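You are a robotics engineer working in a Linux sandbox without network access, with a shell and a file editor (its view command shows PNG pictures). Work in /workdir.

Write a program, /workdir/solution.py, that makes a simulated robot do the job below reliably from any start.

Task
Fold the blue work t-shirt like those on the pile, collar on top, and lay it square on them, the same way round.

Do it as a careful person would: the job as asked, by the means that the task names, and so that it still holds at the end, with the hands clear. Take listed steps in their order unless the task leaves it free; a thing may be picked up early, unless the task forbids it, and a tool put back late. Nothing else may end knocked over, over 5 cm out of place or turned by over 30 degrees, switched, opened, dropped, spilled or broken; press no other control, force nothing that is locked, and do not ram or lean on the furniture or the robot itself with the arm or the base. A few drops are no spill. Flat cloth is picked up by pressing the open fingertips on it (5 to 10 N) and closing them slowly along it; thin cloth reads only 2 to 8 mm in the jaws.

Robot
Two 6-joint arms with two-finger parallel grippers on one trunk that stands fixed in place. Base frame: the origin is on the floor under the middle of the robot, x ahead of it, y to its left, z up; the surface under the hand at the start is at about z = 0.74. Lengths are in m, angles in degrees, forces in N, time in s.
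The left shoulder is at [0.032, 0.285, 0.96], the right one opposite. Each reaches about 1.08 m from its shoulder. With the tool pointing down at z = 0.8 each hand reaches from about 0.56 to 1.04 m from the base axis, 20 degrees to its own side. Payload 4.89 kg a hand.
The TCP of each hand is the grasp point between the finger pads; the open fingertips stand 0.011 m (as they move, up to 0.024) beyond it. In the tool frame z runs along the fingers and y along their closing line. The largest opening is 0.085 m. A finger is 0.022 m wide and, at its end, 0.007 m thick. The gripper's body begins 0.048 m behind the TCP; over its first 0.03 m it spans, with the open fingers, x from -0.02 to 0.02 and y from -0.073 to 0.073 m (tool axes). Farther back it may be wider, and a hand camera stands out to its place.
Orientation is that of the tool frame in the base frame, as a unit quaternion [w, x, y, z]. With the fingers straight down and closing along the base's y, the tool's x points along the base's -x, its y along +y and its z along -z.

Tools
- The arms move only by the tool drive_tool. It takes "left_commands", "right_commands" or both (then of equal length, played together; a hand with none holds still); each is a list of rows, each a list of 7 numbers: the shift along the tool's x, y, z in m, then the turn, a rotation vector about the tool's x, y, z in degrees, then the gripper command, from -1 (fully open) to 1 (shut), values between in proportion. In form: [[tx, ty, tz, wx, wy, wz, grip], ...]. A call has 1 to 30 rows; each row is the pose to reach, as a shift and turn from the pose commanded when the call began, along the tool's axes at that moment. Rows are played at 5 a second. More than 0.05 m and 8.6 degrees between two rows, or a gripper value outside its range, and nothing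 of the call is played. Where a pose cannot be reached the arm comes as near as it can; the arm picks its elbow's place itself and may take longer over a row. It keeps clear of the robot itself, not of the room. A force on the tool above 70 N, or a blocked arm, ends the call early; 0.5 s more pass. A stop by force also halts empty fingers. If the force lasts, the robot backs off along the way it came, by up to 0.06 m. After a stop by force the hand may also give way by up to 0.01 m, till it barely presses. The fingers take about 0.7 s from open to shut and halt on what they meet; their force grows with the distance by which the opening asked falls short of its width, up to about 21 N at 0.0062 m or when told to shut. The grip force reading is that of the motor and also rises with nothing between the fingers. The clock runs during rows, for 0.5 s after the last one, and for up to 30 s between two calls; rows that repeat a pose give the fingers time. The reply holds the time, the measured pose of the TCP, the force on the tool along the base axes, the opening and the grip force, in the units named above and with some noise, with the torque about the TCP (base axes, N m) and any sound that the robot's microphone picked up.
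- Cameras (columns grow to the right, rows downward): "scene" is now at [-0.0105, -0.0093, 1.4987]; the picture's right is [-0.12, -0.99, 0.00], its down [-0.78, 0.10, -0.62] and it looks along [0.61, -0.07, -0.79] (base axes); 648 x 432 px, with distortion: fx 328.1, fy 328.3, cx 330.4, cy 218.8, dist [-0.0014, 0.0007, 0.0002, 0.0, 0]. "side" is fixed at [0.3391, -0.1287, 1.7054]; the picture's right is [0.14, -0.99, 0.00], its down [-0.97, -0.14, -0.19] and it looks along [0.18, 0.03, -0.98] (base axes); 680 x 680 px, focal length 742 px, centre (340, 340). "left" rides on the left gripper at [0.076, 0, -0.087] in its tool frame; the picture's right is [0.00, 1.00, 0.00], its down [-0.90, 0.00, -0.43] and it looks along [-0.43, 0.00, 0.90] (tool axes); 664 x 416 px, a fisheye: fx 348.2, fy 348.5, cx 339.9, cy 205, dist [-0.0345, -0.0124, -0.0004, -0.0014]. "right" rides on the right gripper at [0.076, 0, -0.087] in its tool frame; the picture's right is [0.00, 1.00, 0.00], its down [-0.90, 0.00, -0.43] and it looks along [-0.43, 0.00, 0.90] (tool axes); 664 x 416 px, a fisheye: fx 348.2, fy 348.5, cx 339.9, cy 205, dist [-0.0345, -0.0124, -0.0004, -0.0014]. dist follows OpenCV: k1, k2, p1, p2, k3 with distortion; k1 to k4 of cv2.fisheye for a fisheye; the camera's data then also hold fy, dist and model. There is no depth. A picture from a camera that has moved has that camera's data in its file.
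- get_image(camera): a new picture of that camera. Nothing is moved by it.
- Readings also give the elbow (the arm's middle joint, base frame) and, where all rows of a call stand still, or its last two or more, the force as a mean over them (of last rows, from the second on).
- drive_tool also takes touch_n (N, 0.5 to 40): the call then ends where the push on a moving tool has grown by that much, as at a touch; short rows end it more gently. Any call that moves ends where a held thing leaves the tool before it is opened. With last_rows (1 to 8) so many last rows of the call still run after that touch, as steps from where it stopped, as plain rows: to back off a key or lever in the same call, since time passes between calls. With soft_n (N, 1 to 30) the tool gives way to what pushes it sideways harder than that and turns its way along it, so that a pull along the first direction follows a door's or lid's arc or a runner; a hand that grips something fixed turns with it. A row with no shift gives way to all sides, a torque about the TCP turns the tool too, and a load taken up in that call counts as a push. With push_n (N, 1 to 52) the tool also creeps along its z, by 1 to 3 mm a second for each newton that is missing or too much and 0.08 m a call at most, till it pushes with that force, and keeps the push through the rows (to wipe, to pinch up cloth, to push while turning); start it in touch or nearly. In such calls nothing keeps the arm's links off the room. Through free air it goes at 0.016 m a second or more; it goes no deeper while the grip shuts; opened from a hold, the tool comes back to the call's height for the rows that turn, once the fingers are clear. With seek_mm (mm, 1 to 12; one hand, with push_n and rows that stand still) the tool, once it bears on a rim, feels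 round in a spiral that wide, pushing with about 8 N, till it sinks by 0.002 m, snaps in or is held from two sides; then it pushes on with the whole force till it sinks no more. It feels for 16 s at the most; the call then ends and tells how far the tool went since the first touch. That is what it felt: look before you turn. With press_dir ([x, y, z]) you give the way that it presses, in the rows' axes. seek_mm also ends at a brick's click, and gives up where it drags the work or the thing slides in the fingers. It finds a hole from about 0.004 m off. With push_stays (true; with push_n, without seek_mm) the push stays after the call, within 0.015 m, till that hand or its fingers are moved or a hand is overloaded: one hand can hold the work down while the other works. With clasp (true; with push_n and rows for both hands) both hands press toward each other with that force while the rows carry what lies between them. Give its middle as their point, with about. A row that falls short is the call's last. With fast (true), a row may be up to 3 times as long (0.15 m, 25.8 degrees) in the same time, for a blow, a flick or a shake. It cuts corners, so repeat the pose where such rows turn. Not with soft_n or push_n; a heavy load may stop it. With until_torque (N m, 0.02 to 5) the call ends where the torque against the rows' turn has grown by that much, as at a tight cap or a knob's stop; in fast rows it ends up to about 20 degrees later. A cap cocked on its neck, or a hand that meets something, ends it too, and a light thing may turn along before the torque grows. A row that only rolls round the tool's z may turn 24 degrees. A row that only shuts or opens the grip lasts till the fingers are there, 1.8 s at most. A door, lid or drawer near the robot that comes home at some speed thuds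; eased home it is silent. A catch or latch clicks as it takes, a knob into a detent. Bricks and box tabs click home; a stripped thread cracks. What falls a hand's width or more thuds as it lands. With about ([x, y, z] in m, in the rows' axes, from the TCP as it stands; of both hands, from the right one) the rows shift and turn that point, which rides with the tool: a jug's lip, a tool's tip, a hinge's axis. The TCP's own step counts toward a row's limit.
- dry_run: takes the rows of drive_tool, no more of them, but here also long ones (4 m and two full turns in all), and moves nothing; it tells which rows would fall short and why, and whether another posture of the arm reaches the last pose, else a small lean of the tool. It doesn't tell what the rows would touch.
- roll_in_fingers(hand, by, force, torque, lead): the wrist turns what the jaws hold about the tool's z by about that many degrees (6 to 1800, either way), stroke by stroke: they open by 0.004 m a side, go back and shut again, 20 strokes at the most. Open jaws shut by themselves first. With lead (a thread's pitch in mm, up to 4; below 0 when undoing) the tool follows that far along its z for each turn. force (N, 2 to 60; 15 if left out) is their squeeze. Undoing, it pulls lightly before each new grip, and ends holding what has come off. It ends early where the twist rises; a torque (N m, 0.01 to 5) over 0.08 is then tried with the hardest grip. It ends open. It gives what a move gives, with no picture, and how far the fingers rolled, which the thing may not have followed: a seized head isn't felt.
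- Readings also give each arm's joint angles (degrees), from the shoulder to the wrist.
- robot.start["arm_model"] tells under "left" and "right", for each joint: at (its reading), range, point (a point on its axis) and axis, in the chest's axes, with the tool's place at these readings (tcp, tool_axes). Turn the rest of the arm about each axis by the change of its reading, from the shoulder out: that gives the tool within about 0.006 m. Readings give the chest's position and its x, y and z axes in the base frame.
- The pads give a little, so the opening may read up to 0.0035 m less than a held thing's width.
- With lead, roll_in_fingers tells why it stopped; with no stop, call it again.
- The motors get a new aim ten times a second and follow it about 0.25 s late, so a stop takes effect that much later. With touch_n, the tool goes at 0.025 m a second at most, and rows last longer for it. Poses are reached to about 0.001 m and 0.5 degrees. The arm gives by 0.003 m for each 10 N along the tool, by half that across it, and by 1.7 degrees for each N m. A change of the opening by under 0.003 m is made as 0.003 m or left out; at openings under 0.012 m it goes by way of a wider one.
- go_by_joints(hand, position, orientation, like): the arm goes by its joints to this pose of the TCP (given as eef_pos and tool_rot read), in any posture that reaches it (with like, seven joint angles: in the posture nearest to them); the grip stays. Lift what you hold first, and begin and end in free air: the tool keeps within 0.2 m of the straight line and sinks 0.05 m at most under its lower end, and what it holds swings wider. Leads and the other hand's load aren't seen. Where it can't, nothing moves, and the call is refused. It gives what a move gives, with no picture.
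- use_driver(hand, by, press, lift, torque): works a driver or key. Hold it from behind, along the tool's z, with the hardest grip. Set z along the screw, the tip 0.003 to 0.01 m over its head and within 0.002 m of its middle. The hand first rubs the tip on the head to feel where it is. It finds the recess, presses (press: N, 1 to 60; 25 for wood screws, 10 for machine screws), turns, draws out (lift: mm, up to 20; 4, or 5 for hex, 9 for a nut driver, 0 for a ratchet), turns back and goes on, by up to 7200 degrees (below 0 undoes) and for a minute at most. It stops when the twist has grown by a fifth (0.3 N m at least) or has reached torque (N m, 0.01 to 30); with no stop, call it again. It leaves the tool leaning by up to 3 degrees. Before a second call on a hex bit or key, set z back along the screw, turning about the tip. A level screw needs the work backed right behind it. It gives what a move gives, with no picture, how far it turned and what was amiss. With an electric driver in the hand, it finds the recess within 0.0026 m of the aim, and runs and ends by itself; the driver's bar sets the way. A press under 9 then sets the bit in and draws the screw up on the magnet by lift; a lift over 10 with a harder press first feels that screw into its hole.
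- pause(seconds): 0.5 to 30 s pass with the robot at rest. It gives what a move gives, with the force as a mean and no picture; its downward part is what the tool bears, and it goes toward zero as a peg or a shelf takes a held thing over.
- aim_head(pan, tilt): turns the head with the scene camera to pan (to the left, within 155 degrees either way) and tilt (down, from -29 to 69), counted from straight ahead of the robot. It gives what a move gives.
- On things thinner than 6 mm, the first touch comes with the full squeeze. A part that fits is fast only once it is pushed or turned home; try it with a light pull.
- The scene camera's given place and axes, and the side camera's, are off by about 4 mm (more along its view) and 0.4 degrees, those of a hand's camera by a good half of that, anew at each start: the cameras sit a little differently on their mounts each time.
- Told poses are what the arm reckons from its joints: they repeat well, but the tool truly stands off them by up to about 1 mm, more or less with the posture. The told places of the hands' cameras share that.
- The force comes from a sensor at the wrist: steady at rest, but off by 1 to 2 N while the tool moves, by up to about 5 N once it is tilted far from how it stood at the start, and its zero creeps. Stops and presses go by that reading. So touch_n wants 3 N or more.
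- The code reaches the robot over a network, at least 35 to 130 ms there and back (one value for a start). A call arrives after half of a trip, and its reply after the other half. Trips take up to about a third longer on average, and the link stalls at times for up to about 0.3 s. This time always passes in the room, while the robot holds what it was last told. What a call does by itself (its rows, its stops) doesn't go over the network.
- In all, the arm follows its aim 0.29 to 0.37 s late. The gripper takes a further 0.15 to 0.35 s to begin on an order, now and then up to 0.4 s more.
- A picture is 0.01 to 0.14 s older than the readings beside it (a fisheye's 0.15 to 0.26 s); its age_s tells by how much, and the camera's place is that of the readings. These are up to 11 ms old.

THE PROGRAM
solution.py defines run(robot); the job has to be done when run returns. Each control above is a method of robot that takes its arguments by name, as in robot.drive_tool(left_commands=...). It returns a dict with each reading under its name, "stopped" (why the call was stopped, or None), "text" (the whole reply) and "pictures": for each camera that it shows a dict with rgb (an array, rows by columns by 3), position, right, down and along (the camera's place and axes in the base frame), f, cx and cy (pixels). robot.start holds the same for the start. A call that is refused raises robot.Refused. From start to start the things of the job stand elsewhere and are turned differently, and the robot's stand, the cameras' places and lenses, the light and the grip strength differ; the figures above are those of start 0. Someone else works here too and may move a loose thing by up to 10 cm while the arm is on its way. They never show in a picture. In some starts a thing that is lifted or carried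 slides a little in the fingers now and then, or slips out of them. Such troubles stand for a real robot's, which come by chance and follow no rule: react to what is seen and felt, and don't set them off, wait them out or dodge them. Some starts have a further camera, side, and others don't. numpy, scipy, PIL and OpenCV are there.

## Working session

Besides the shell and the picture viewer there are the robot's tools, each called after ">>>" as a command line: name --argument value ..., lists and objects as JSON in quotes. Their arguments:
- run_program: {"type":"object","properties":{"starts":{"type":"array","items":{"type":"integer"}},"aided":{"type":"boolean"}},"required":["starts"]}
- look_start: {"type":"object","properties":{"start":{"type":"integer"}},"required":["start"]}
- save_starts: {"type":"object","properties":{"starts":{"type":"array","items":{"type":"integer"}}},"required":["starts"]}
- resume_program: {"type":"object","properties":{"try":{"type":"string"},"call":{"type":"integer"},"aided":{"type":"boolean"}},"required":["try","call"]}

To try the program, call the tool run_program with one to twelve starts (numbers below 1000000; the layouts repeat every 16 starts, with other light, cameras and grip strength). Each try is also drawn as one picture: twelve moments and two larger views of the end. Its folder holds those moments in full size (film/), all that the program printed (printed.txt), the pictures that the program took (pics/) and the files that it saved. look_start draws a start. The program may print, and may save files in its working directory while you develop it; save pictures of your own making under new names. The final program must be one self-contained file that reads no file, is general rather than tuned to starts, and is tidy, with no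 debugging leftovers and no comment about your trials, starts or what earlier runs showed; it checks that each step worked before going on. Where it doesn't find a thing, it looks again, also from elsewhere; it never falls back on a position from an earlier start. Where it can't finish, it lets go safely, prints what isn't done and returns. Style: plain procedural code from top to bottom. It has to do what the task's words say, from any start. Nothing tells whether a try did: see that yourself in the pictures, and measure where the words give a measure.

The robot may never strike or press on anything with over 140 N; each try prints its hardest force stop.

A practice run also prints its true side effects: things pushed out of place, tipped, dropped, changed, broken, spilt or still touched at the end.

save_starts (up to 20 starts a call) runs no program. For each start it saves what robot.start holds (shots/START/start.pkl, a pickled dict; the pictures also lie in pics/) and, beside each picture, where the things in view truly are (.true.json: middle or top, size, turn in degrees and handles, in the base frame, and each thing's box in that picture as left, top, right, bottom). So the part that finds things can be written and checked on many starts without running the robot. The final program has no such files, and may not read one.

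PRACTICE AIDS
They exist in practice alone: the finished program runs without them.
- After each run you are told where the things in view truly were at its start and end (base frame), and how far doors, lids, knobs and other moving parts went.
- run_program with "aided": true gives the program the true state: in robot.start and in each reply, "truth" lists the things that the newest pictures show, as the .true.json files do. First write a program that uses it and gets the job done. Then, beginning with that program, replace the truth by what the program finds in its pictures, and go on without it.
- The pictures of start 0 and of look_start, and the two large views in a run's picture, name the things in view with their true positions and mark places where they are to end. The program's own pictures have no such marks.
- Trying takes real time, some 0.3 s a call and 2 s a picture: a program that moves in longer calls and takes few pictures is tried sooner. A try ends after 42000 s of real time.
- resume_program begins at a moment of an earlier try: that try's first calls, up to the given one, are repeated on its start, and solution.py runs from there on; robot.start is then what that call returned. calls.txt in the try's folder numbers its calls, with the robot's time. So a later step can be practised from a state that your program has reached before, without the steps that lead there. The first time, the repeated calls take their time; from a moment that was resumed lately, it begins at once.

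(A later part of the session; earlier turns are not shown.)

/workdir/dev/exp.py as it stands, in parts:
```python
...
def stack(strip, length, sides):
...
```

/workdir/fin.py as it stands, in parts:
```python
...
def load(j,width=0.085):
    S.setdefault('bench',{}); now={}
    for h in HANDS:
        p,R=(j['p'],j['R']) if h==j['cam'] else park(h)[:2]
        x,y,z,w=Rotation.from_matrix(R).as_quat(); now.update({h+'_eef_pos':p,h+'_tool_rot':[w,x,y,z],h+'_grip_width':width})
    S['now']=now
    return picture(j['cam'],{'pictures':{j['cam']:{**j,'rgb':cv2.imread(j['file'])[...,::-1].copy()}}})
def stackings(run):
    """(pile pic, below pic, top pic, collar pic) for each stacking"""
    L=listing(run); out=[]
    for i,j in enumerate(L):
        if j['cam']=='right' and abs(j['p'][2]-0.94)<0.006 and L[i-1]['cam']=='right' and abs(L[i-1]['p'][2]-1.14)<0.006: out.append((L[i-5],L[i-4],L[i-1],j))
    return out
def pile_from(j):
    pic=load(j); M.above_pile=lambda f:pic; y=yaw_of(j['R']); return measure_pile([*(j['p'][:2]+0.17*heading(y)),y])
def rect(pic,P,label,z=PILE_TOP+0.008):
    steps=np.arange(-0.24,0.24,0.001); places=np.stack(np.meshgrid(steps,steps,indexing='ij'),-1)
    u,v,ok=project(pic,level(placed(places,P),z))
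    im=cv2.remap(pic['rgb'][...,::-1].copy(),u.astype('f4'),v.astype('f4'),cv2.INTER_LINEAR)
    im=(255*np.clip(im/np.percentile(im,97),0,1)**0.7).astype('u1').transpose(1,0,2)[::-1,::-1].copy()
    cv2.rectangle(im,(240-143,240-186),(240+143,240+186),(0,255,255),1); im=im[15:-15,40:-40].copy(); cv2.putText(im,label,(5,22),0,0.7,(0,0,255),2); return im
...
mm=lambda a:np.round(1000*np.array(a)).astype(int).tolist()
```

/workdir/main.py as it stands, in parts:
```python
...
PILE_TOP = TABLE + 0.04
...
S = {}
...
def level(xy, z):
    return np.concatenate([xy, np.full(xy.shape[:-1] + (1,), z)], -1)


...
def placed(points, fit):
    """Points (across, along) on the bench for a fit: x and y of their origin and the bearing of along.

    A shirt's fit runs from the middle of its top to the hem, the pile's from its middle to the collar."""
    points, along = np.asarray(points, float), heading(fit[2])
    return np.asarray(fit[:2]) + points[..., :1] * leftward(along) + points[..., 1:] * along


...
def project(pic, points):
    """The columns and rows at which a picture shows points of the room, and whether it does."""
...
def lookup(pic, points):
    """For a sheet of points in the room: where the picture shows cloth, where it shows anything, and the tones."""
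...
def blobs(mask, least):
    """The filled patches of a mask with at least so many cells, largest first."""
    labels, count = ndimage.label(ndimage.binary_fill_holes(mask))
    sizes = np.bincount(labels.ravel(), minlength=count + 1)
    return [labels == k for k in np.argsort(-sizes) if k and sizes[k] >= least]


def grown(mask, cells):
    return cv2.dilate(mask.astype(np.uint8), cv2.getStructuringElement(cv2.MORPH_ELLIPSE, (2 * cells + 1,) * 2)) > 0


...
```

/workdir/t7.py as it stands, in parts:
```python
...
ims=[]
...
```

```bash
cd /workdir; cat f1.py; echo ------; cat fin.py; echo ------; ls runs/036_start100 runs/036_start100/film; ls runs/036_start100/pics | tail -14; cat runs/036_start100/printed.txt; tail -22 runs/036_start100/calls.txt
```

```text
from fin import *
run=sys.argv[1]; good,bad=[],[]
for k in sys.argv[2:]:
    st=stackings(f'{run}_start{k}'); ok='Not done' not in open(f'runs/{run}_start{k}/printed.txt').read()
    for i,(a,b,c,d) in enumerate(st):
        S['pile']=P=pile_from(a); M.travel=lambda *a:None
        pb=load(b); M.above_pile=lambda f:pb; below=top_view(0.0)
        pc=load(c); M.above_pile=lambda f:pc; top=top_view(0.035)
        pd=load(d); pf=M.picture; M.picture=lambda c:pd
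        try: col=find_collar()
        except Trouble: col=[np.nan]*2
        M.picture=pf
        T=np.array([*placed([0.0035,-0.004],P),P[2]]); S['pile']=T
        steps=np.arange(-0.24,0.24,0.001); places,cloth,seen,tone=on_top(pc,steps,steps,PILE_TOP+0.008); m=blobs(cloth,5000)[0]
        rs=[j for j in range(len(steps)) if m[:,j].sum()>200]; L=np.array([steps[m[:,j]].max() for j in rs]); R=np.array([steps[m[:,j]].min() for j in rs])
        mid,ax,ln,wd=box_of(places[m]); last=ok and i==len(st)-1
        print(k,i,'OK ' if last else 'rej',f"t={d['t']:.0f}",'L',mm([np.interp(s,steps[rs],L) for s in (-.15,-.05,.05,.11)]),'R',mm([np.interp(s,steps[rs],R) for s in (-.15,-.05,.05,.11)]),'ext',mm([*places[m].min(0),*places[m].max(0)]),'box',mm([ln,wd]),'bulge',mm(top['bulge']),'let',mm(top['letters'][:2]-below['letters'][:2]),round(top['letters'][2],1),'col',mm(col),'cr %.3f'%top['creases'])
        (good if last else bad).append(rect(pc,T,f'{k}.{i}'))
sheet(good); bad and sheet(bad,4,'v/m1.png')
------
# tools for runs of the final build (no logs)
import json, glob, sys, os, importlib.util
import numpy as np, cv2
import solution as M
from solution import *
M.note=M.save=lambda *a: None
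PILES={0:(0.542,-0.512,-89),1:(0.465,-0.241,-71),2:(0.532,-0.461,-87),3:(0.772,-0.385,-92),4:(0.82,-0.407,-74),5:(0.538,-0.479,-95),6:(0.538,-0.295,-103),7:(0.562,-0.878,-107),8:(0.42,-0.468,-83),9:(0.607,-0.564,-104),10:(0.64,-0.262,-100),11:(0.626,-0.464,-73),12:(0.743,-0.481,-77),13:(0.592,-0.432,-77),14:(0.727,-0.581,-73),15:(0.574,-0.375,-77)}
def listing(run):
    T={int(l.split()[0]):float(l.split()[1]) for l in open(f'runs/{run}/calls.txt')}; T[0]=0; out=[]
    for f in sorted(glob.glob(f'runs/{run}/pics/*.json')):
        n,c=os.path.basename(f)[:-5].split('_'); j=json.load(open(f)); j.update(n=int(n),cam=c,t=T.get(int(n),-1),file=f[:-5]+'.png')
        if c in HANDS:
            C=np.array([j['right'],j['down'],j['along']]).T; K=np.array([[0,1,0],unit([-0.9033,0,-0.429]),unit([-0.429,0,0.9033])]).T
            R=Rotation.from_matrix(C@K.T).as_matrix(); j['R']=R; j['p']=np.array(j['position'])-R@[0.076,0,-0.087]
        out.append(j)
    return sorted(out,key=lambda j:j['n'])
def load(j,width=0.085):
    S.setdefault('bench',{}); now={}
    for h in HANDS:
        p,R=(j['p'],j['R']) if h==j['cam'] else park(h)[:2]
        x,y,z,w=Rotation.from_matrix(R).as_quat(); now.update({h+'_eef_pos':p,h+'_tool_rot':[w,x,y,z],h+'_grip_width':width})
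    S['now']=now
    return picture(j['cam'],{'pictures':{j['cam']:{**j,'rgb':cv2.imread(j['file'])[...,::-1].copy()}}})
def stackings(run):
    """(pile pic, below pic, top pic, collar pic) for each stacking"""
    L=listing(run); out=[]
    for i,j in enumerate(L):
        if j['cam']=='right' and abs(j['p'][2]-0.94)<0.006 and L[i-1]['cam']=='right' and abs(L[i-1]['p'][2]-1.14)<0.006: out.append((L[i-5],L[i-4],L[i-1],j))
    return out
def pile_from(j):
    pic=load(j); M.above_pile=lambda f:pic; y=yaw_of(j['R']); return measure_pile([*(j['p'][:2]+0.17*heading(y)),y])
def rect(pic,P,label,z=PILE_TOP+0.008):
    steps=np.arange(-0.24,0.24,0.001); places=np.stack(np.meshgrid(steps,steps,indexing='ij'),-1)
    u,v,ok=project(pic,level(placed(places,P),z))
    im=cv2.remap(pic['rgb'][...,::-1].copy(),u.astype('f4'),v.astype('f4'),cv2.INTER_LINEAR)
    im=(255*np.clip(im/np.percentile(im,97),0,1)**0.7).astype('u1').transpose(1,0,2)[::-1,::-1].copy()
    cv2.rectangle(im,(240-143,240-186),(240+143,240+186),(0,255,255),1); im=im[15:-15,40:-40].copy(); cv2.putText(im,label,(5,22),0,0.7,(0,0,255),2); return im
def sheet(ims,C=4,name='v/m0.png'):
    while len(ims)%C: ims.append(ims[0]*0)
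    cv2.imwrite(name,np.vstack([np.hstack(ims[i:i+C]) for i in range(0,len(ims),C)]))
mm=lambda a:np.round(1000*np.array(a)).astype(int).tolist()
------
runs/036_start100:
calls.txt
film
film.png
pics
printed.txt
solution.py

runs/036_start100/film:
00_0s.png
01_15s.png
02_29s.png
03_48s.png
04_64s.png
05_83s.png
06_94s.png
07_112s.png
08_137s.png
09_165s.png
10_209s.png
11_257s.png
143_right.json
143_right.png
145_right.json
145_right.png
148_left.json
148_left.png
149_right.json
149_right.png
160_right.json
160_right.png
162_right.json
162_right.png
169_right.json
169_right.png
The shirt lies folded on the pile.
122 206.6 s get_image
123 209.2 s drive_tool
124 209.3 s get_image
125 209.5 s get_image
126 211.4 s drive_tool
127 214.4 s drive_tool
128 221.8 s drive_tool
129 224.9 s drive_tool
130 230.5 s drive_tool
131 233.6 s drive_tool
132 236.7 s drive_tool
133 239.4 s drive_tool
134 239.5 s get_image
135 241.9 s drive_tool
136 242.0 s get_image
137 243.2 s drive_tool
138 245.5 s drive_tool
139 249.5 s drive_tool
140 251.2 s drive_tool
141 253.8 s drive_tool
142 253.9 s get_image
143 256.5 s drive_tool
```

```bash
cd /workdir; export OMP_NUM_THREADS=1; time python3 f1.py 036 96 97 98 99 100 102 103 104 106 108 109 111
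```

```text
96 0 OK  t=-1 L [131, 133, 135, 137] R [-135, -138, -146, -147] ext [-148, -185, 138, 182] box [366, 286] bulge 6 let [0, 24] -2.4 col [1, 213] cr 0.014
97 0 rej t=333 L [141, 146, 156, 138] R [-136, -143, -144, -142] ext [-150, -185, 157, 194] box [379, 307] bulge 12 let [62, 6] -3.6 col [72, 190] cr 0.021
97 1 OK  t=-1 L [141, 145, 157, 141] R [-134, -134, -144, -145] ext [-147, -191, 157, 177] box [368, 303] bulge 12 let [16, 12] 4.3 col [0, 215] cr 0.021
98 0 rej t=343 L [135, 134, 136, 132] R [-141, -157, -173, -148] ext [-179, -190, 138, 206] box [393, 319] bulge 26 let [-29, 18] 9.4 col [-49, 196] cr 0.018
98 1 rej t=829 L [133, 138, 150, 147] R [-134, -139, -153, -147] ext [-154, -197, 154, 174] box [366, 309] bulge 14 let [6, -7] 2.6 col [2, 174] cr 0.018
99 0 OK  t=-1 L [132, 137, 139, 137] R [-132, -138, -146, -150] ext [-151, -191, 141, 177] box [365, 292] bulge 12 let [6, 10] 4.3 col [-16, 191] cr 0.018
100 0 OK  t=-1 L [127, 127, 143, 137] R [-139, -141, -150, -150] ext [-152, -188, 147, 182] box [368, 300] bulge 16 let [4, -5] -2.9 col [19, 181] cr 0.014
102 0 OK  t=-1 L [136, 131, 135, 136] R [-133, -144, -153, -148] ext [-155, -192, 137, 170] box [362, 292] bulge 8 let [-6, -8] 0.9 col [-7, 177] cr 0.014
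103 0 OK  t=-1 L [136, 141, 148, 146] R [-133, -143, -151, -147] ext [-152, -184, 151, 192] box [376, 302] bulge 8 let [20, 13] 1.5 col [13, 199] cr 0.013
104 0 rej t=332 L [127, 126, 133, 131] R [-132, -142, -154, -148] ext [-156, -187, 134, 178] box [361, 291] bulge 10 let [-7, 13] 3.9 col [-30, 197] cr 0.013
104 1 OK  t=-1 L [134, 142, 153, 141] R [-132, -137, -139, -137] ext [-144, -190, 154, 177] box [363, 297] bulge 13 let [8, 12] 3.1 col [0, 192] cr 0.018
106 0 OK  t=-1 L [136, 136, 139, 137] R [-133, -134, -143, -149] ext [-150, -190, 143, 182] box [369, 294] bulge 14 let [-2, -5] 3.3 col [-13, 181] cr 0.016
108 0 OK  t=-1 L [128, 130, 143, 141] R [-130, -134, -142, -143] ext [-144, -188, 146, 169] box [357, 290] bulge 12 let [-4, 7] -2.3 col [-2, 187] cr 0.020
109 0 rej t=265 L [133, 137, 146, 139] R [-134, -141, -154, -148] ext [-163, -183, 149, 191] box [374, 312] bulge 16 let [-4, -1] 5.2 col [-15, 183] cr 0.017
109 1 OK  t=-1 L [132, 131, 139, 138] R [-134, -143, -156, -149] ext [-158, -184, 143, 179] box [363, 299] bulge 10 let [4, 8] 0.9 col [3, 194] cr 0.015
111 0 rej t=332 L [133, 137, 144, 146] R [-132, -136, -143, -147] ext [-149, -195, 146, 166] box [357, 296] bulge 8 let [2, -21] 2.3 col [-4, 160] cr 0.014
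111 1 rej t=644 L [144, 139, 143, 140] R [-131, -130, -132, -131] ext [-134, -185, 148, 190] box [375, 281] bulge 5 let [34, 20] 4.5 col [18, 208] cr 0.018
111 2 OK  t=-1 L [133, 127, 130, 130] R [-131, -131, -135, -137] ext [-139, -185, 133, 182] box [366, 271] bulge 8 let [4, 8] -0.2 col [13, 190] cr 0.015
real	0m3.609s
user	0m3.453s
sys	0m0.166s
```

View /workdir/v/m0.png

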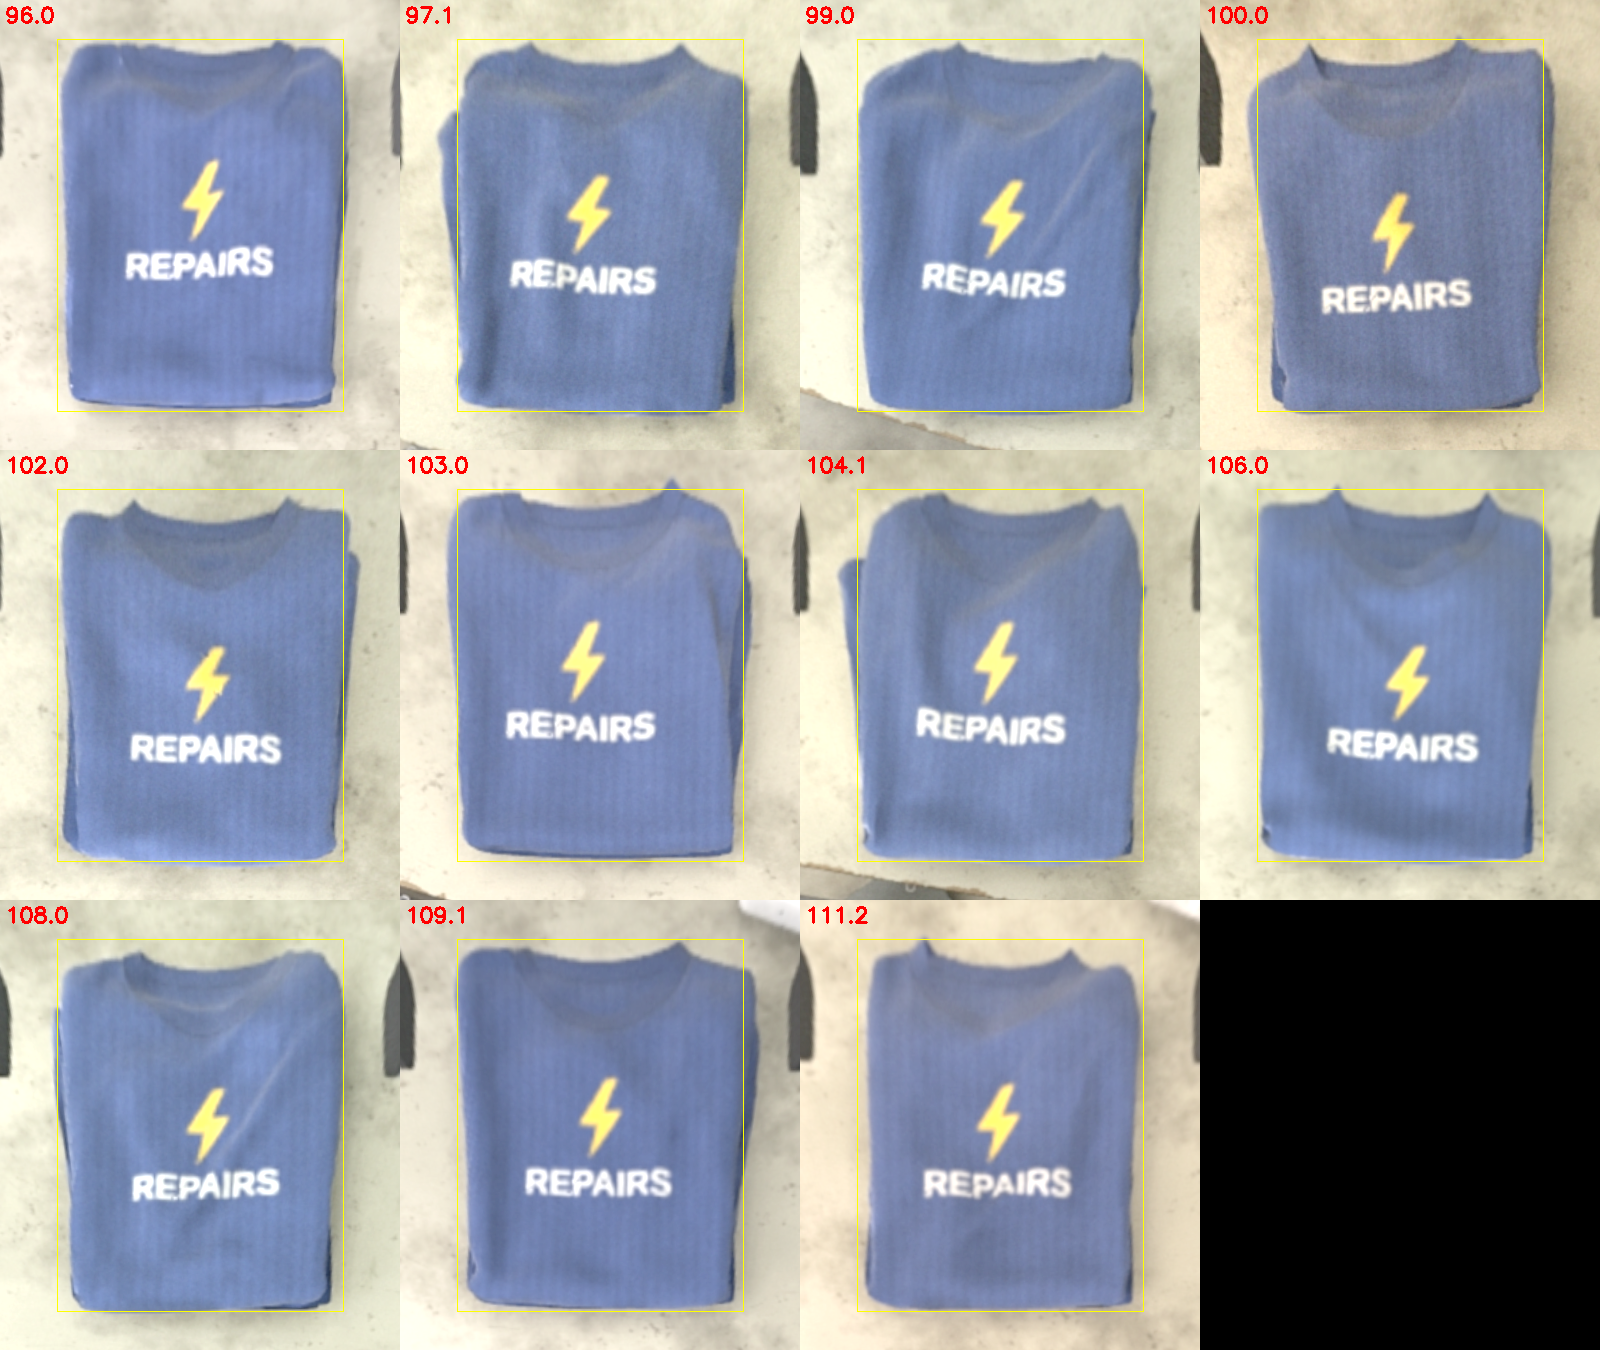

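View /workdir/runs/036_start100/film.png

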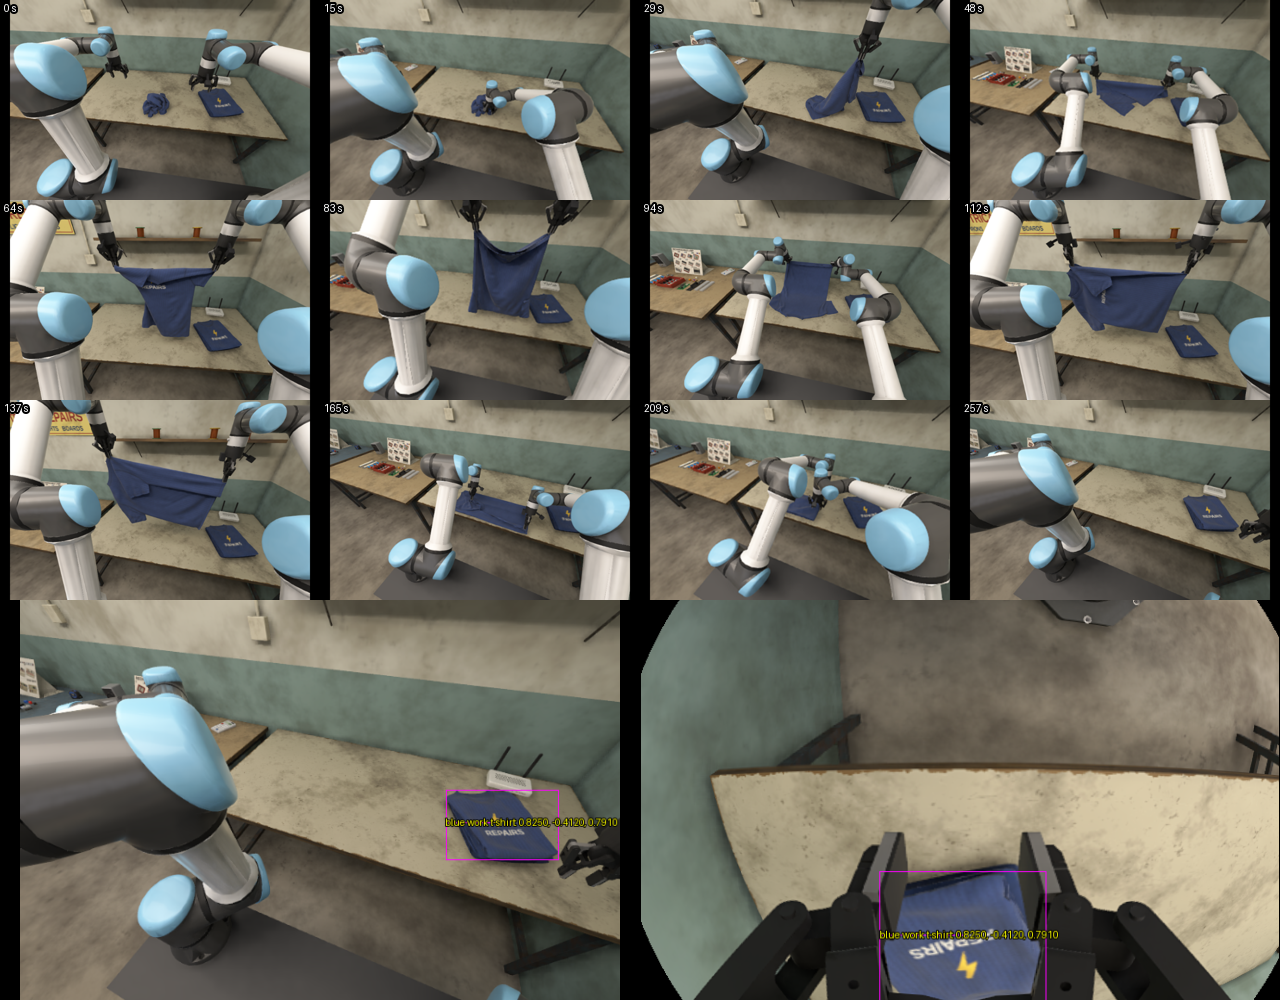

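```bash
cd /workdir; export OMP_NUM_THREADS=1; cat > f6.py <<'EOF'
# sub-pixel outline (half-level brightness edge) of each stacking, from the overview and the close collar picture
from fin import *
run=sys.argv[1]; ims=[]
def fine_mask(pic,T,z):
    steps=np.arange(-0.24,0.24,0.001); places=np.stack(np.meshgrid(steps,steps,indexing='ij'),-1)
    u,v,ok=project(pic,level(placed(places,T),z))
    im=cv2.remap(pic['rgb'].astype('f4'),u.astype('f4'),v.astype('f4'),cv2.INTER_CUBIC)
    cloth,seen,_=lookup(pic,level(placed(places,T),z)); m=blobs(cloth,5000)[0]
    red=im[...,0]; ring_in=m&grown(~m,8); ring_out=grown(m,22)&~grown(m,12)&seen
    sm=lambda w: cv2.GaussianBlur(red*w,(0,0),10)/(cv2.GaussianBlur(np.float32(w),(0,0),10)+1e-9)
    half=(sm(ring_in)+sm(ring_out))/2
    f=blobs((m|(grown(m,12)&(red<half)))&ok,5000)[0]
    return steps,f,m,im,seen
for k in sys.argv[2:]:
    st=stackings(f'{run}_start{k}'); ok='Not done' not in open(f'runs/{run}_start{k}/printed.txt').read()
    for i,(a,b,c,d) in enumerate(st):
        S['pile']=P=pile_from(a); T=np.array([*placed([0.0035,-0.004],P),P[2]])
        steps,fb,mb,_,_=fine_mask(load(b),T,PILE_TOP-0.005)
        js=[j for j in range(len(steps)) if abs(steps[j])<0.12]
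        pl=np.median([steps[fb[:,j]].max() for j in js]); pr=np.median([steps[fb[:,j]].min() for j in js])
        steps,f,m,im,_=fine_mask(load(c),T,PILE_TOP+0.006)
        rs=[j for j in range(len(steps)) if f[:,j].sum()>200]; L=np.array([steps[f[:,j]].max() for j in rs]); R=np.array([steps[f[:,j]].min() for j in rs])
        last=ok and i==len(st)-1
        print(k,i,'OK ' if last else 'rej','pile',mm([pl,pr]),'max',mm([L.max(),R.min()]),'width',mm(L.max()-R.min()),'beyond pile',mm([L.max()-pl,pr-R.min()]),'beyond own median',mm([L.max()-np.median(L),np.median(R)-R.min()]))
        if last and k in('97','104','100','102'):
            ims.append(cv2.imread(d['file']))
cv2.imwrite('v/m2.png',np.vstack([np.hstack(ims[:2]),np.hstack(ims[2:4])])) if len(ims)==4 else 0
EOF
python3 f6.py 036 96 97 98 99 100 102 103 104 106 108 109 111
```

```text
96 0 OK  pile [133, -139] max [139, -150] width 289 beyond pile [6, 11] beyond own median [4, 8]
97 0 rej pile [134, -141] max [161, -153] width 314 beyond pile [27, 12] beyond own median [15, 10]
97 1 OK  pile [134, -140] max [161, -150] width 311 beyond pile [27, 10] beyond own median [16, 12]
98 0 rej pile [135, -139] max [140, -183] width 323 beyond pile [5, 44] beyond own median [5, 27]
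98 1 rej pile [134, -140] max [157, -159] width 316 beyond pile [23, 19] beyond own median [15, 16]
99 0 OK  pile [133, -138] max [142, -157] width 299 beyond pile [9, 19] beyond own median [4, 14]
100 0 OK  pile [133, -139] max [152, -157] width 309 beyond pile [19, 18] beyond own median [19, 8]
102 0 OK  pile [137, -139] max [138, -161] width 299 beyond pile [1, 22] beyond own median [3, 13]
103 0 OK  pile [133, -140] max [152, -153] width 305 beyond pile [19, 13] beyond own median [9, 9]
104 0 rej pile [133, -140] max [135, -159] width 294 beyond pile [2, 19] beyond own median [6, 11]
104 1 OK  pile [132, -139] max [159, -147] width 306 beyond pile [27, 8] beyond own median [15, 8]
106 0 OK  pile [137, -139] max [144, -153] width 297 beyond pile [7, 14] beyond own median [5, 14]
108 0 OK  pile [134, -138] max [147, -146] width 293 beyond pile [14, 8] beyond own median [12, 7]
109 0 rej pile [134, -139] max [151, -165] width 316 beyond pile [17, 26] beyond own median [11, 17]
109 1 OK  pile [135, -139] max [145, -161] width 306 beyond pile [10, 22] beyond own median [10, 13]
111 0 rej pile [134, -138] max [148, -152] width 300 beyond pile [14, 14] beyond own median [5, 9]
111 1 rej pile [135, -138] max [152, -137] width 289 beyond pile [17, -1] beyond own median [9, 4]
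111 2 OK  pile [134, -138] max [135, -142] width 277 beyond pile [1, 4] beyond own median [4, 8]
```

```bash
cd /workdir; ls shots | head -40; ls shots/0 shots/0/pics; cat shots/0/pics/*scene*.true.json; echo; python3 - <<'EOF'
import json,glob
for d in sorted(glob.glob('shots/*'),key=lambda s:int(s.split('/')[1])):
    seen={}
    for f in glob.glob(d+'/pics/*.true.json'):
        j=json.load(open(f)); 
        for t in (j if isinstance(j,list) else j.get('things',j.values())):
            seen[t.get('name')]=t
    print(d,[(n,t.get('size'),t.get('turn',t.get('turn_deg'))) for n,t in seen.items() if 'shirt' in n or 'pile' in n])
EOF
```

```text
0
1
10
11
12
13
14
15
2
3
4
5
6
7
8
9
shots/0:
pics
start.pkl

shots/0/pics:
000_left.json
000_left.png
000_left.true.json
000_right.json
000_right.png
000_right.true.json
000_scene.json
000_scene.png
000_scene.true.json
000_side.json
000_side.png
000_side.true.json
{"time_s": 0.0, "things": [{"name": "blue work t-shirt", "centre": [0.54, -0.075, 0.781], "corners": [[0.396, -0.055, 0.752], [0.544, -0.189, 0.769], [0.68, -0.055, 0.742], [0.54, 0.045, 0.751]], "top_z": 0.881, "own_corners": [[0.399, -0.052, 0.742], [0.538, -0.056, 0.741], [0.467, -0.164, 0.743], [0.46, -0.007, 0.741]], "lies_open": 0.13, "neck": [0.68, -0.062, 0.749], "box": [287, 182, 371, 270]}, {"name": "folded blue work t-shirt", "centre": [0.542, -0.512, 0.769], "size": [0.286, 0.372, 0.02], "yaw": -89.0, "tilt": 0, "foot_top_z": [0.76, 0.779], "box": [419, 164, 554, 263]}, {"name": "folded blue work t-shirt", "centre": [0.559, -0.508, 0.749], "size": [0.286, 0.372, 0.02], "yaw": -92.0, "tilt": 0, "foot_top_z": [0.736, 0.762], "box": [416, 176, 546, 264]}]}
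shots/0 [('blue work t-shirt', None, None), ('folded blue work t-shirt', [0.286, 0.372, 0.02], None)]
shots/1 [('blue work t-shirt', None, None), ('folded blue work t-shirt', [0.286, 0.372, 0.02], None)]
shots/2 [('blue work t-shirt', None, None), ('folded blue work t-shirt', [0.286, 0.372, 0.02], None)]
shots/3 [('blue work t-shirt', None, None)]
shots/4 [('blue work t-shirt', None, None)]
shots/5 [('blue work t-shirt', None, None), ('folded blue work t-shirt', [0.286, 0.372, 0.02], None)]
shots/6 [('blue work t-shirt', None, None), ('folded blue work t-shirt', [0.286, 0.372, 0.02], None)]
shots/7 [('blue work t-shirt', None, None), ('folded blue work t-shirt', [0.286, 0.372, 0.02], None)]
shots/8 [('blue work t-shirt', None, None)]
shots/9 [('blue work t-shirt', None, None), ('folded blue work t-shirt', [0.286, 0.372, 0.02], None)]
shots/10 [('blue work t-shirt', None, None), ('folded blue work t-shirt', [0.286, 0.372, 0.02], None)]
shots/11 [('blue work t-shirt', None, None), ('folded blue work t-shirt', [0.286, 0.372, 0.02], None)]
shots/12 [('blue work t-shirt', None, None)]
shots/13 [('blue work t-shirt', None, None), ('folded blue work t-shirt', [0.286, 0.372, 0.02], None)]
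shots/14 [('blue work t-shirt', None, None), ('folded blue work t-shirt', [0.286, 0.372, 0.02], None)]
shots/15 [('blue work t-shirt', None, None), ('folded blue work t-shirt', [0.286, 0.372, 0.02], None)]
```

```bash
cd /workdir; cat piles.py | head -60; echo ----; cat tops.py | head -40; echo ----; ls -lt old | head -30; ls runs | tr '\n' ' '
```

```text
import sys,glob,cv2,numpy as np
run=sys.argv[1]; ims=[]
for r in sys.argv[2:]:
    f=sorted(glob.glob(f'runs/{run}_start{r}/*pile.png'))[-1]
    im=cv2.imread(f)[70:340,205:475]; im=(255*(im/255.)**0.65).astype('u1'); im=cv2.resize(im,(470,470),interpolation=cv2.INTER_CUBIC)
    cv2.putText(im,r,(5,20),0,0.7,(0,0,255),2); ims.append(im)
while len(ims)%4: ims.append(ims[0]*0)
cv2.imwrite('v/m0.png',np.vstack([np.hstack(ims[i:i+4]) for i in range(0,len(ims),4)]))
----
import cv2,glob,numpy as np,sys,os
ims=[]; C=int(os.environ.get('C',4))
for spec in sys.argv[1:]:
    r,k,n=spec.split(':')
    for f in sorted(sum([glob.glob(f'runs/{r}_start{k}/d{int(n):03d}*' if n.isdigit() else f'runs/{r}_start{k}/d*{n}.png') for n in n.split(",")],[])):
        im=cv2.imread(f)
        if im.shape[:2]!=(400,700): continue
        im=im[40:380,70:510].copy(); im=(255*(im/255.)**0.7).astype('u1')
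        cv2.putText(im,f'{r} {k} {f.split("/")[-1][:-4]}',(5,15),0,0.5,(0,0,255),1); ims.append(im)
while len(ims)%C: ims.append(ims[0]*0)
out=np.vstack([np.hstack(ims[i:i+C]) for i in range(0,len(ims),C)])
if out.shape[1]>1800: out=cv2.resize(out,None,fx=1800/out.shape[1],fy=1800/out.shape[1],interpolation=cv2.INTER_AREA)
cv2.imwrite('v/m0.png',out)
----
total 672
-rw-r--r-- 1 agent agent 73659 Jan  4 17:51 final036.py
-rw-r--r-- 1 agent agent 79496 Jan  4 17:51 dbg036.py
-rw-r--r-- 1 agent agent 79496 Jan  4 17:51 main036.py
-rw-r--r-- 1 agent agent 79381 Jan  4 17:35 main035.py
-rw-r--r-- 1 agent agent 78157 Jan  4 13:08 ref035.py
drwxr-xr-x 2 agent agent  4096 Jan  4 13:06 dev035
drwxr-xr-x 2 agent agent  4096 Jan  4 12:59 dev034
drwxr-xr-x 2 agent agent  4096 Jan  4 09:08 dev032
drwxr-xr-x 2 agent agent  4096 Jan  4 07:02 dev031
drwxr-xr-x 2 agent agent  4096 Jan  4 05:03 dev030
drwxr-xr-x 2 agent agent  4096 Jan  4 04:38 dev029
drwxr-xr-x 2 agent agent  4096 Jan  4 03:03 dev026
drwxr-xr-x 2 agent agent  4096 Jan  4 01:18 dev025
drwxr-xr-x 2 agent agent  4096 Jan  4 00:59 dev024
drwxr-xr-x 2 agent agent  4096 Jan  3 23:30 dev022
drwxr-xr-x 2 agent agent  4096 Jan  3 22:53 dev021
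drwxr-xr-x 2 agent agent  4096 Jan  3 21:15 dev020
drwxr-xr-x 2 agent agent  4096 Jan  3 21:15 dev019
drwxr-xr-x 2 agent agent  4096 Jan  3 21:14 dev015
drwxr-xr-x 2 agent agent  4096 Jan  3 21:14 dev014
-rw-r--r-- 1 agent agent 65175 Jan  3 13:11 solution_015.py
-rw-r--r-- 1 agent agent 61680 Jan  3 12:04 solution_014.py
-rw-r--r-- 1 agent agent 10566 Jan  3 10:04 spread_013.py
-rw-r--r-- 1 agent agent 11437 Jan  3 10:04 fold_P.py
-rw-r--r-- 1 agent agent 12643 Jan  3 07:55 fold.py
-rw-r--r-- 1 agent agent 11038 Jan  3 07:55 spread.py
-rw-r--r-- 1 agent agent  5403 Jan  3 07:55 grip.py
-rw-r--r-- 1 agent agent  4306 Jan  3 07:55 survey.py
-rw-r--r-- 1 agent agent  4689 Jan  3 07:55 shape.py
002_start0 003_start0 004_start0 004_start13 004_start5 004_start9 005_start0 005_start11 005_start13 005_start5 005_start8 006_start12 007_start0 007_start11 007_start13 007_start15 007_start2 007_start5 007_start8 007_start9 008_start0 008_start1 008_start10 008_start14 008_start3 008_start4 008_start7 008_start8 009_start0 009_start14 009_start2 009_start9 010_start0 010_start14 010_start2 010_start9 011_start0 011_start1 011_start11 011_start13 011_start14 011_start15 011_start2 011_start3 011_start5 011_start6 011_start8 011_start9 012_start12 012_start14 012_start3 012_start4 013_start0 013_start1 013_start11 013_start13 013_start14 013_start2 013_start3 013_start5 013_start6 013_start7 013_start8 013_start9 014_start0 014_start1 014_start11 014_start13 014_start14 014_start2 014_start3 014_start5 014_start6 014_start7 014_start8 014_start9 015_start0 016_start1 017_start0 017_start1 017_start11 017_start13 017_start14 017_start2 017_start3 017_start5 017_start6 017_start7 017_start8 017_start9 018_start9 019_start9 020_start9 021_start0 021_start13 021_start2 021_start5 022_start5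 023_start5 024_start17 024_start19 024_start23 024_start25 024_start29 025_start5 026_start32 026_start33 026_start35 026_start36 026_start38 026_start39 026_start40 026_start42 026_start43 026_start44 026_start46 026_start47 027_start5 028_start5 029_start5 030_start5 031_start48 031_start49 031_start51 031_start52 031_start53 031_start55 031_start56 031_start57 031_start58 031_start60 031_start62 031_start63 032_start48 032_start50 032_start51 032_start52 032_start54 032_start55 032_start56 032_start57 032_start59 032_start60 032_start61 032_start62 033_start5 034_start64 034_start65 034_start66 034_start67 034_start68 034_start70 034_start71 034_start73 034_start74 034_start75 034_start76 034_start79 035_start81 035_start83 035_start84 035_start85 035_start86 035_start87 035_start88 035_start89 035_start91 035_start92 035_start93 035_start94 036_start100 036_start102 036_start103 036_start104 036_start106 036_start108 036_start109 036_start111 036_start96 036_start97 036_start98 036_start99 
```

```bash
cd /workdir; export OMP_NUM_THREADS=1; cat > f7.py <<'EOF'
# triangulated side edges of each accepted stack: the height at which both end pictures agree on its width
from fin import *
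steps=np.arange(-0.24,0.24,0.001)
def fine_mask(pic,T,z):
    places=np.stack(np.meshgrid(steps,steps,indexing='ij'),-1)
    u,v,ok=project(pic,level(placed(places,T),z))
    im=cv2.remap(pic['rgb'].astype('f4'),u.astype('f4'),v.astype('f4'),cv2.INTER_CUBIC)
    cloth,seen,_=lookup(pic,level(placed(places,T),z)); m=blobs(cloth,5000)[0]
    red=im[...,0]; ring_in=m&grown(~m,8); ring_out=grown(m,16)&~grown(m,9)&seen
    sm=lambda w: cv2.GaussianBlur(red*w,(0,0),8)/(cv2.GaussianBlur(np.float32(w),(0,0),8)+1e-9)
    f=blobs((m|(grown(m,9)&(red<(sm(ring_in)+sm(ring_out))/2)))&ok,5000)[0]
    L=np.array([steps[c].max() if c.sum()>150 else np.nan for c in f.T]); R=np.array([steps[c].min() if c.sum()>150 else np.nan for c in f.T])
    return f,L,R,im
if __name__=='__main__':
  run=sys.argv[1]; ims=[]
  for k in sys.argv[2:]:
    a,b,c,d=stackings(f'{run}_start{k}')[-1]
    S['pile']=P=pile_from(a); T=np.array([*placed([0.0035,-0.004],P),P[2]])
    pb,pc,pd=load(b),load(c),load(d)
    f,L,R,_=fine_mask(pb,T,0.765); pw=np.nanmax(L)-np.nanmin(R); pl=np.ptp(steps[f.any(0)]); pe=(np.nanmax(L),np.nanmin(R))
    out=[]
    for z in np.arange(0.765,0.811,0.005):
        _,L1,R1,i1=fine_mask(pc,T,z); _,L2,R2,i2=fine_mask(pd,T,z); w=(steps>0.06)&(steps<0.16)
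        out.append((z,np.nanmax(L1[w])-np.nanmin(R1[w]),np.nanmax(L2[w])-np.nanmin(R2[w]),np.nanmax(L1),np.nanmin(R1)))
    o=np.array(out); z=np.interp(0,o[:,1]-o[:,2],o[:,0]); e=[np.interp(z,o[:,0],o[:,n]) for n in (3,4)]
    print(k,'pile@.765',mm([pw,pl]),mm(pe),'edge z %.3f'%z,'edges',mm(e),'width',mm(e[0]-e[1]))
    if k in('97','100','104','103'): ims+=[rect(pd,T,k,z)[:260]]
  ims and cv2.imwrite('v/m2.png',cv2.resize(np.vstack([np.hstack(ims[:2]),np.hstack(ims[2:4])]),None,fx=2,fy=2,interpolation=cv2.INTER_CUBIC))
EOF
python3 f7.py 036 96 97 99 100 102 103 104 106 108 109 111; grep -l "own_corners\|corners" runs/*/printed.txt | tail
```

```text
96 pile@.765 [287, 360] [140, -147] edge z 0.807 edges [132, -143] width 275
97 pile@.765 [285, 359] [140, -145] edge z 0.800 edges [154, -145] width 299
99 pile@.765 [285, 358] [140, -145] edge z 0.803 edges [136, -151] width 287
100 pile@.765 [286, 357] [141, -145] edge z 0.804 edges [146, -150] width 296
102 pile@.765 [287, 361] [143, -144] edge z 0.810 edges [131, -150] width 281
103 pile@.765 [287, 358] [140, -147] edge z 0.803 edges [146, -147] width 292
104 pile@.765 [285, 357] [139, -146] edge z 0.796 edges [155, -144] width 298
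106 pile@.765 [287, 359] [143, -144] edge z 0.808 edges [137, -145] width 281
108 pile@.765 [286, 356] [141, -145] edge z 0.798 edges [143, -142] width 285
109 pile@.765 [284, 357] [141, -143] edge z 0.798 edges [141, -157] width 297
111 pile@.765 [285, 355] [141, -144] edge z 0.805 edges [129, -136] width 265
runs/002_start0/printed.txt
runs/003_start0/printed.txt
runs/004_start0/printed.txt
runs/004_start13/printed.txt
runs/004_start5/printed.txt
runs/004_start9/printed.txt
```

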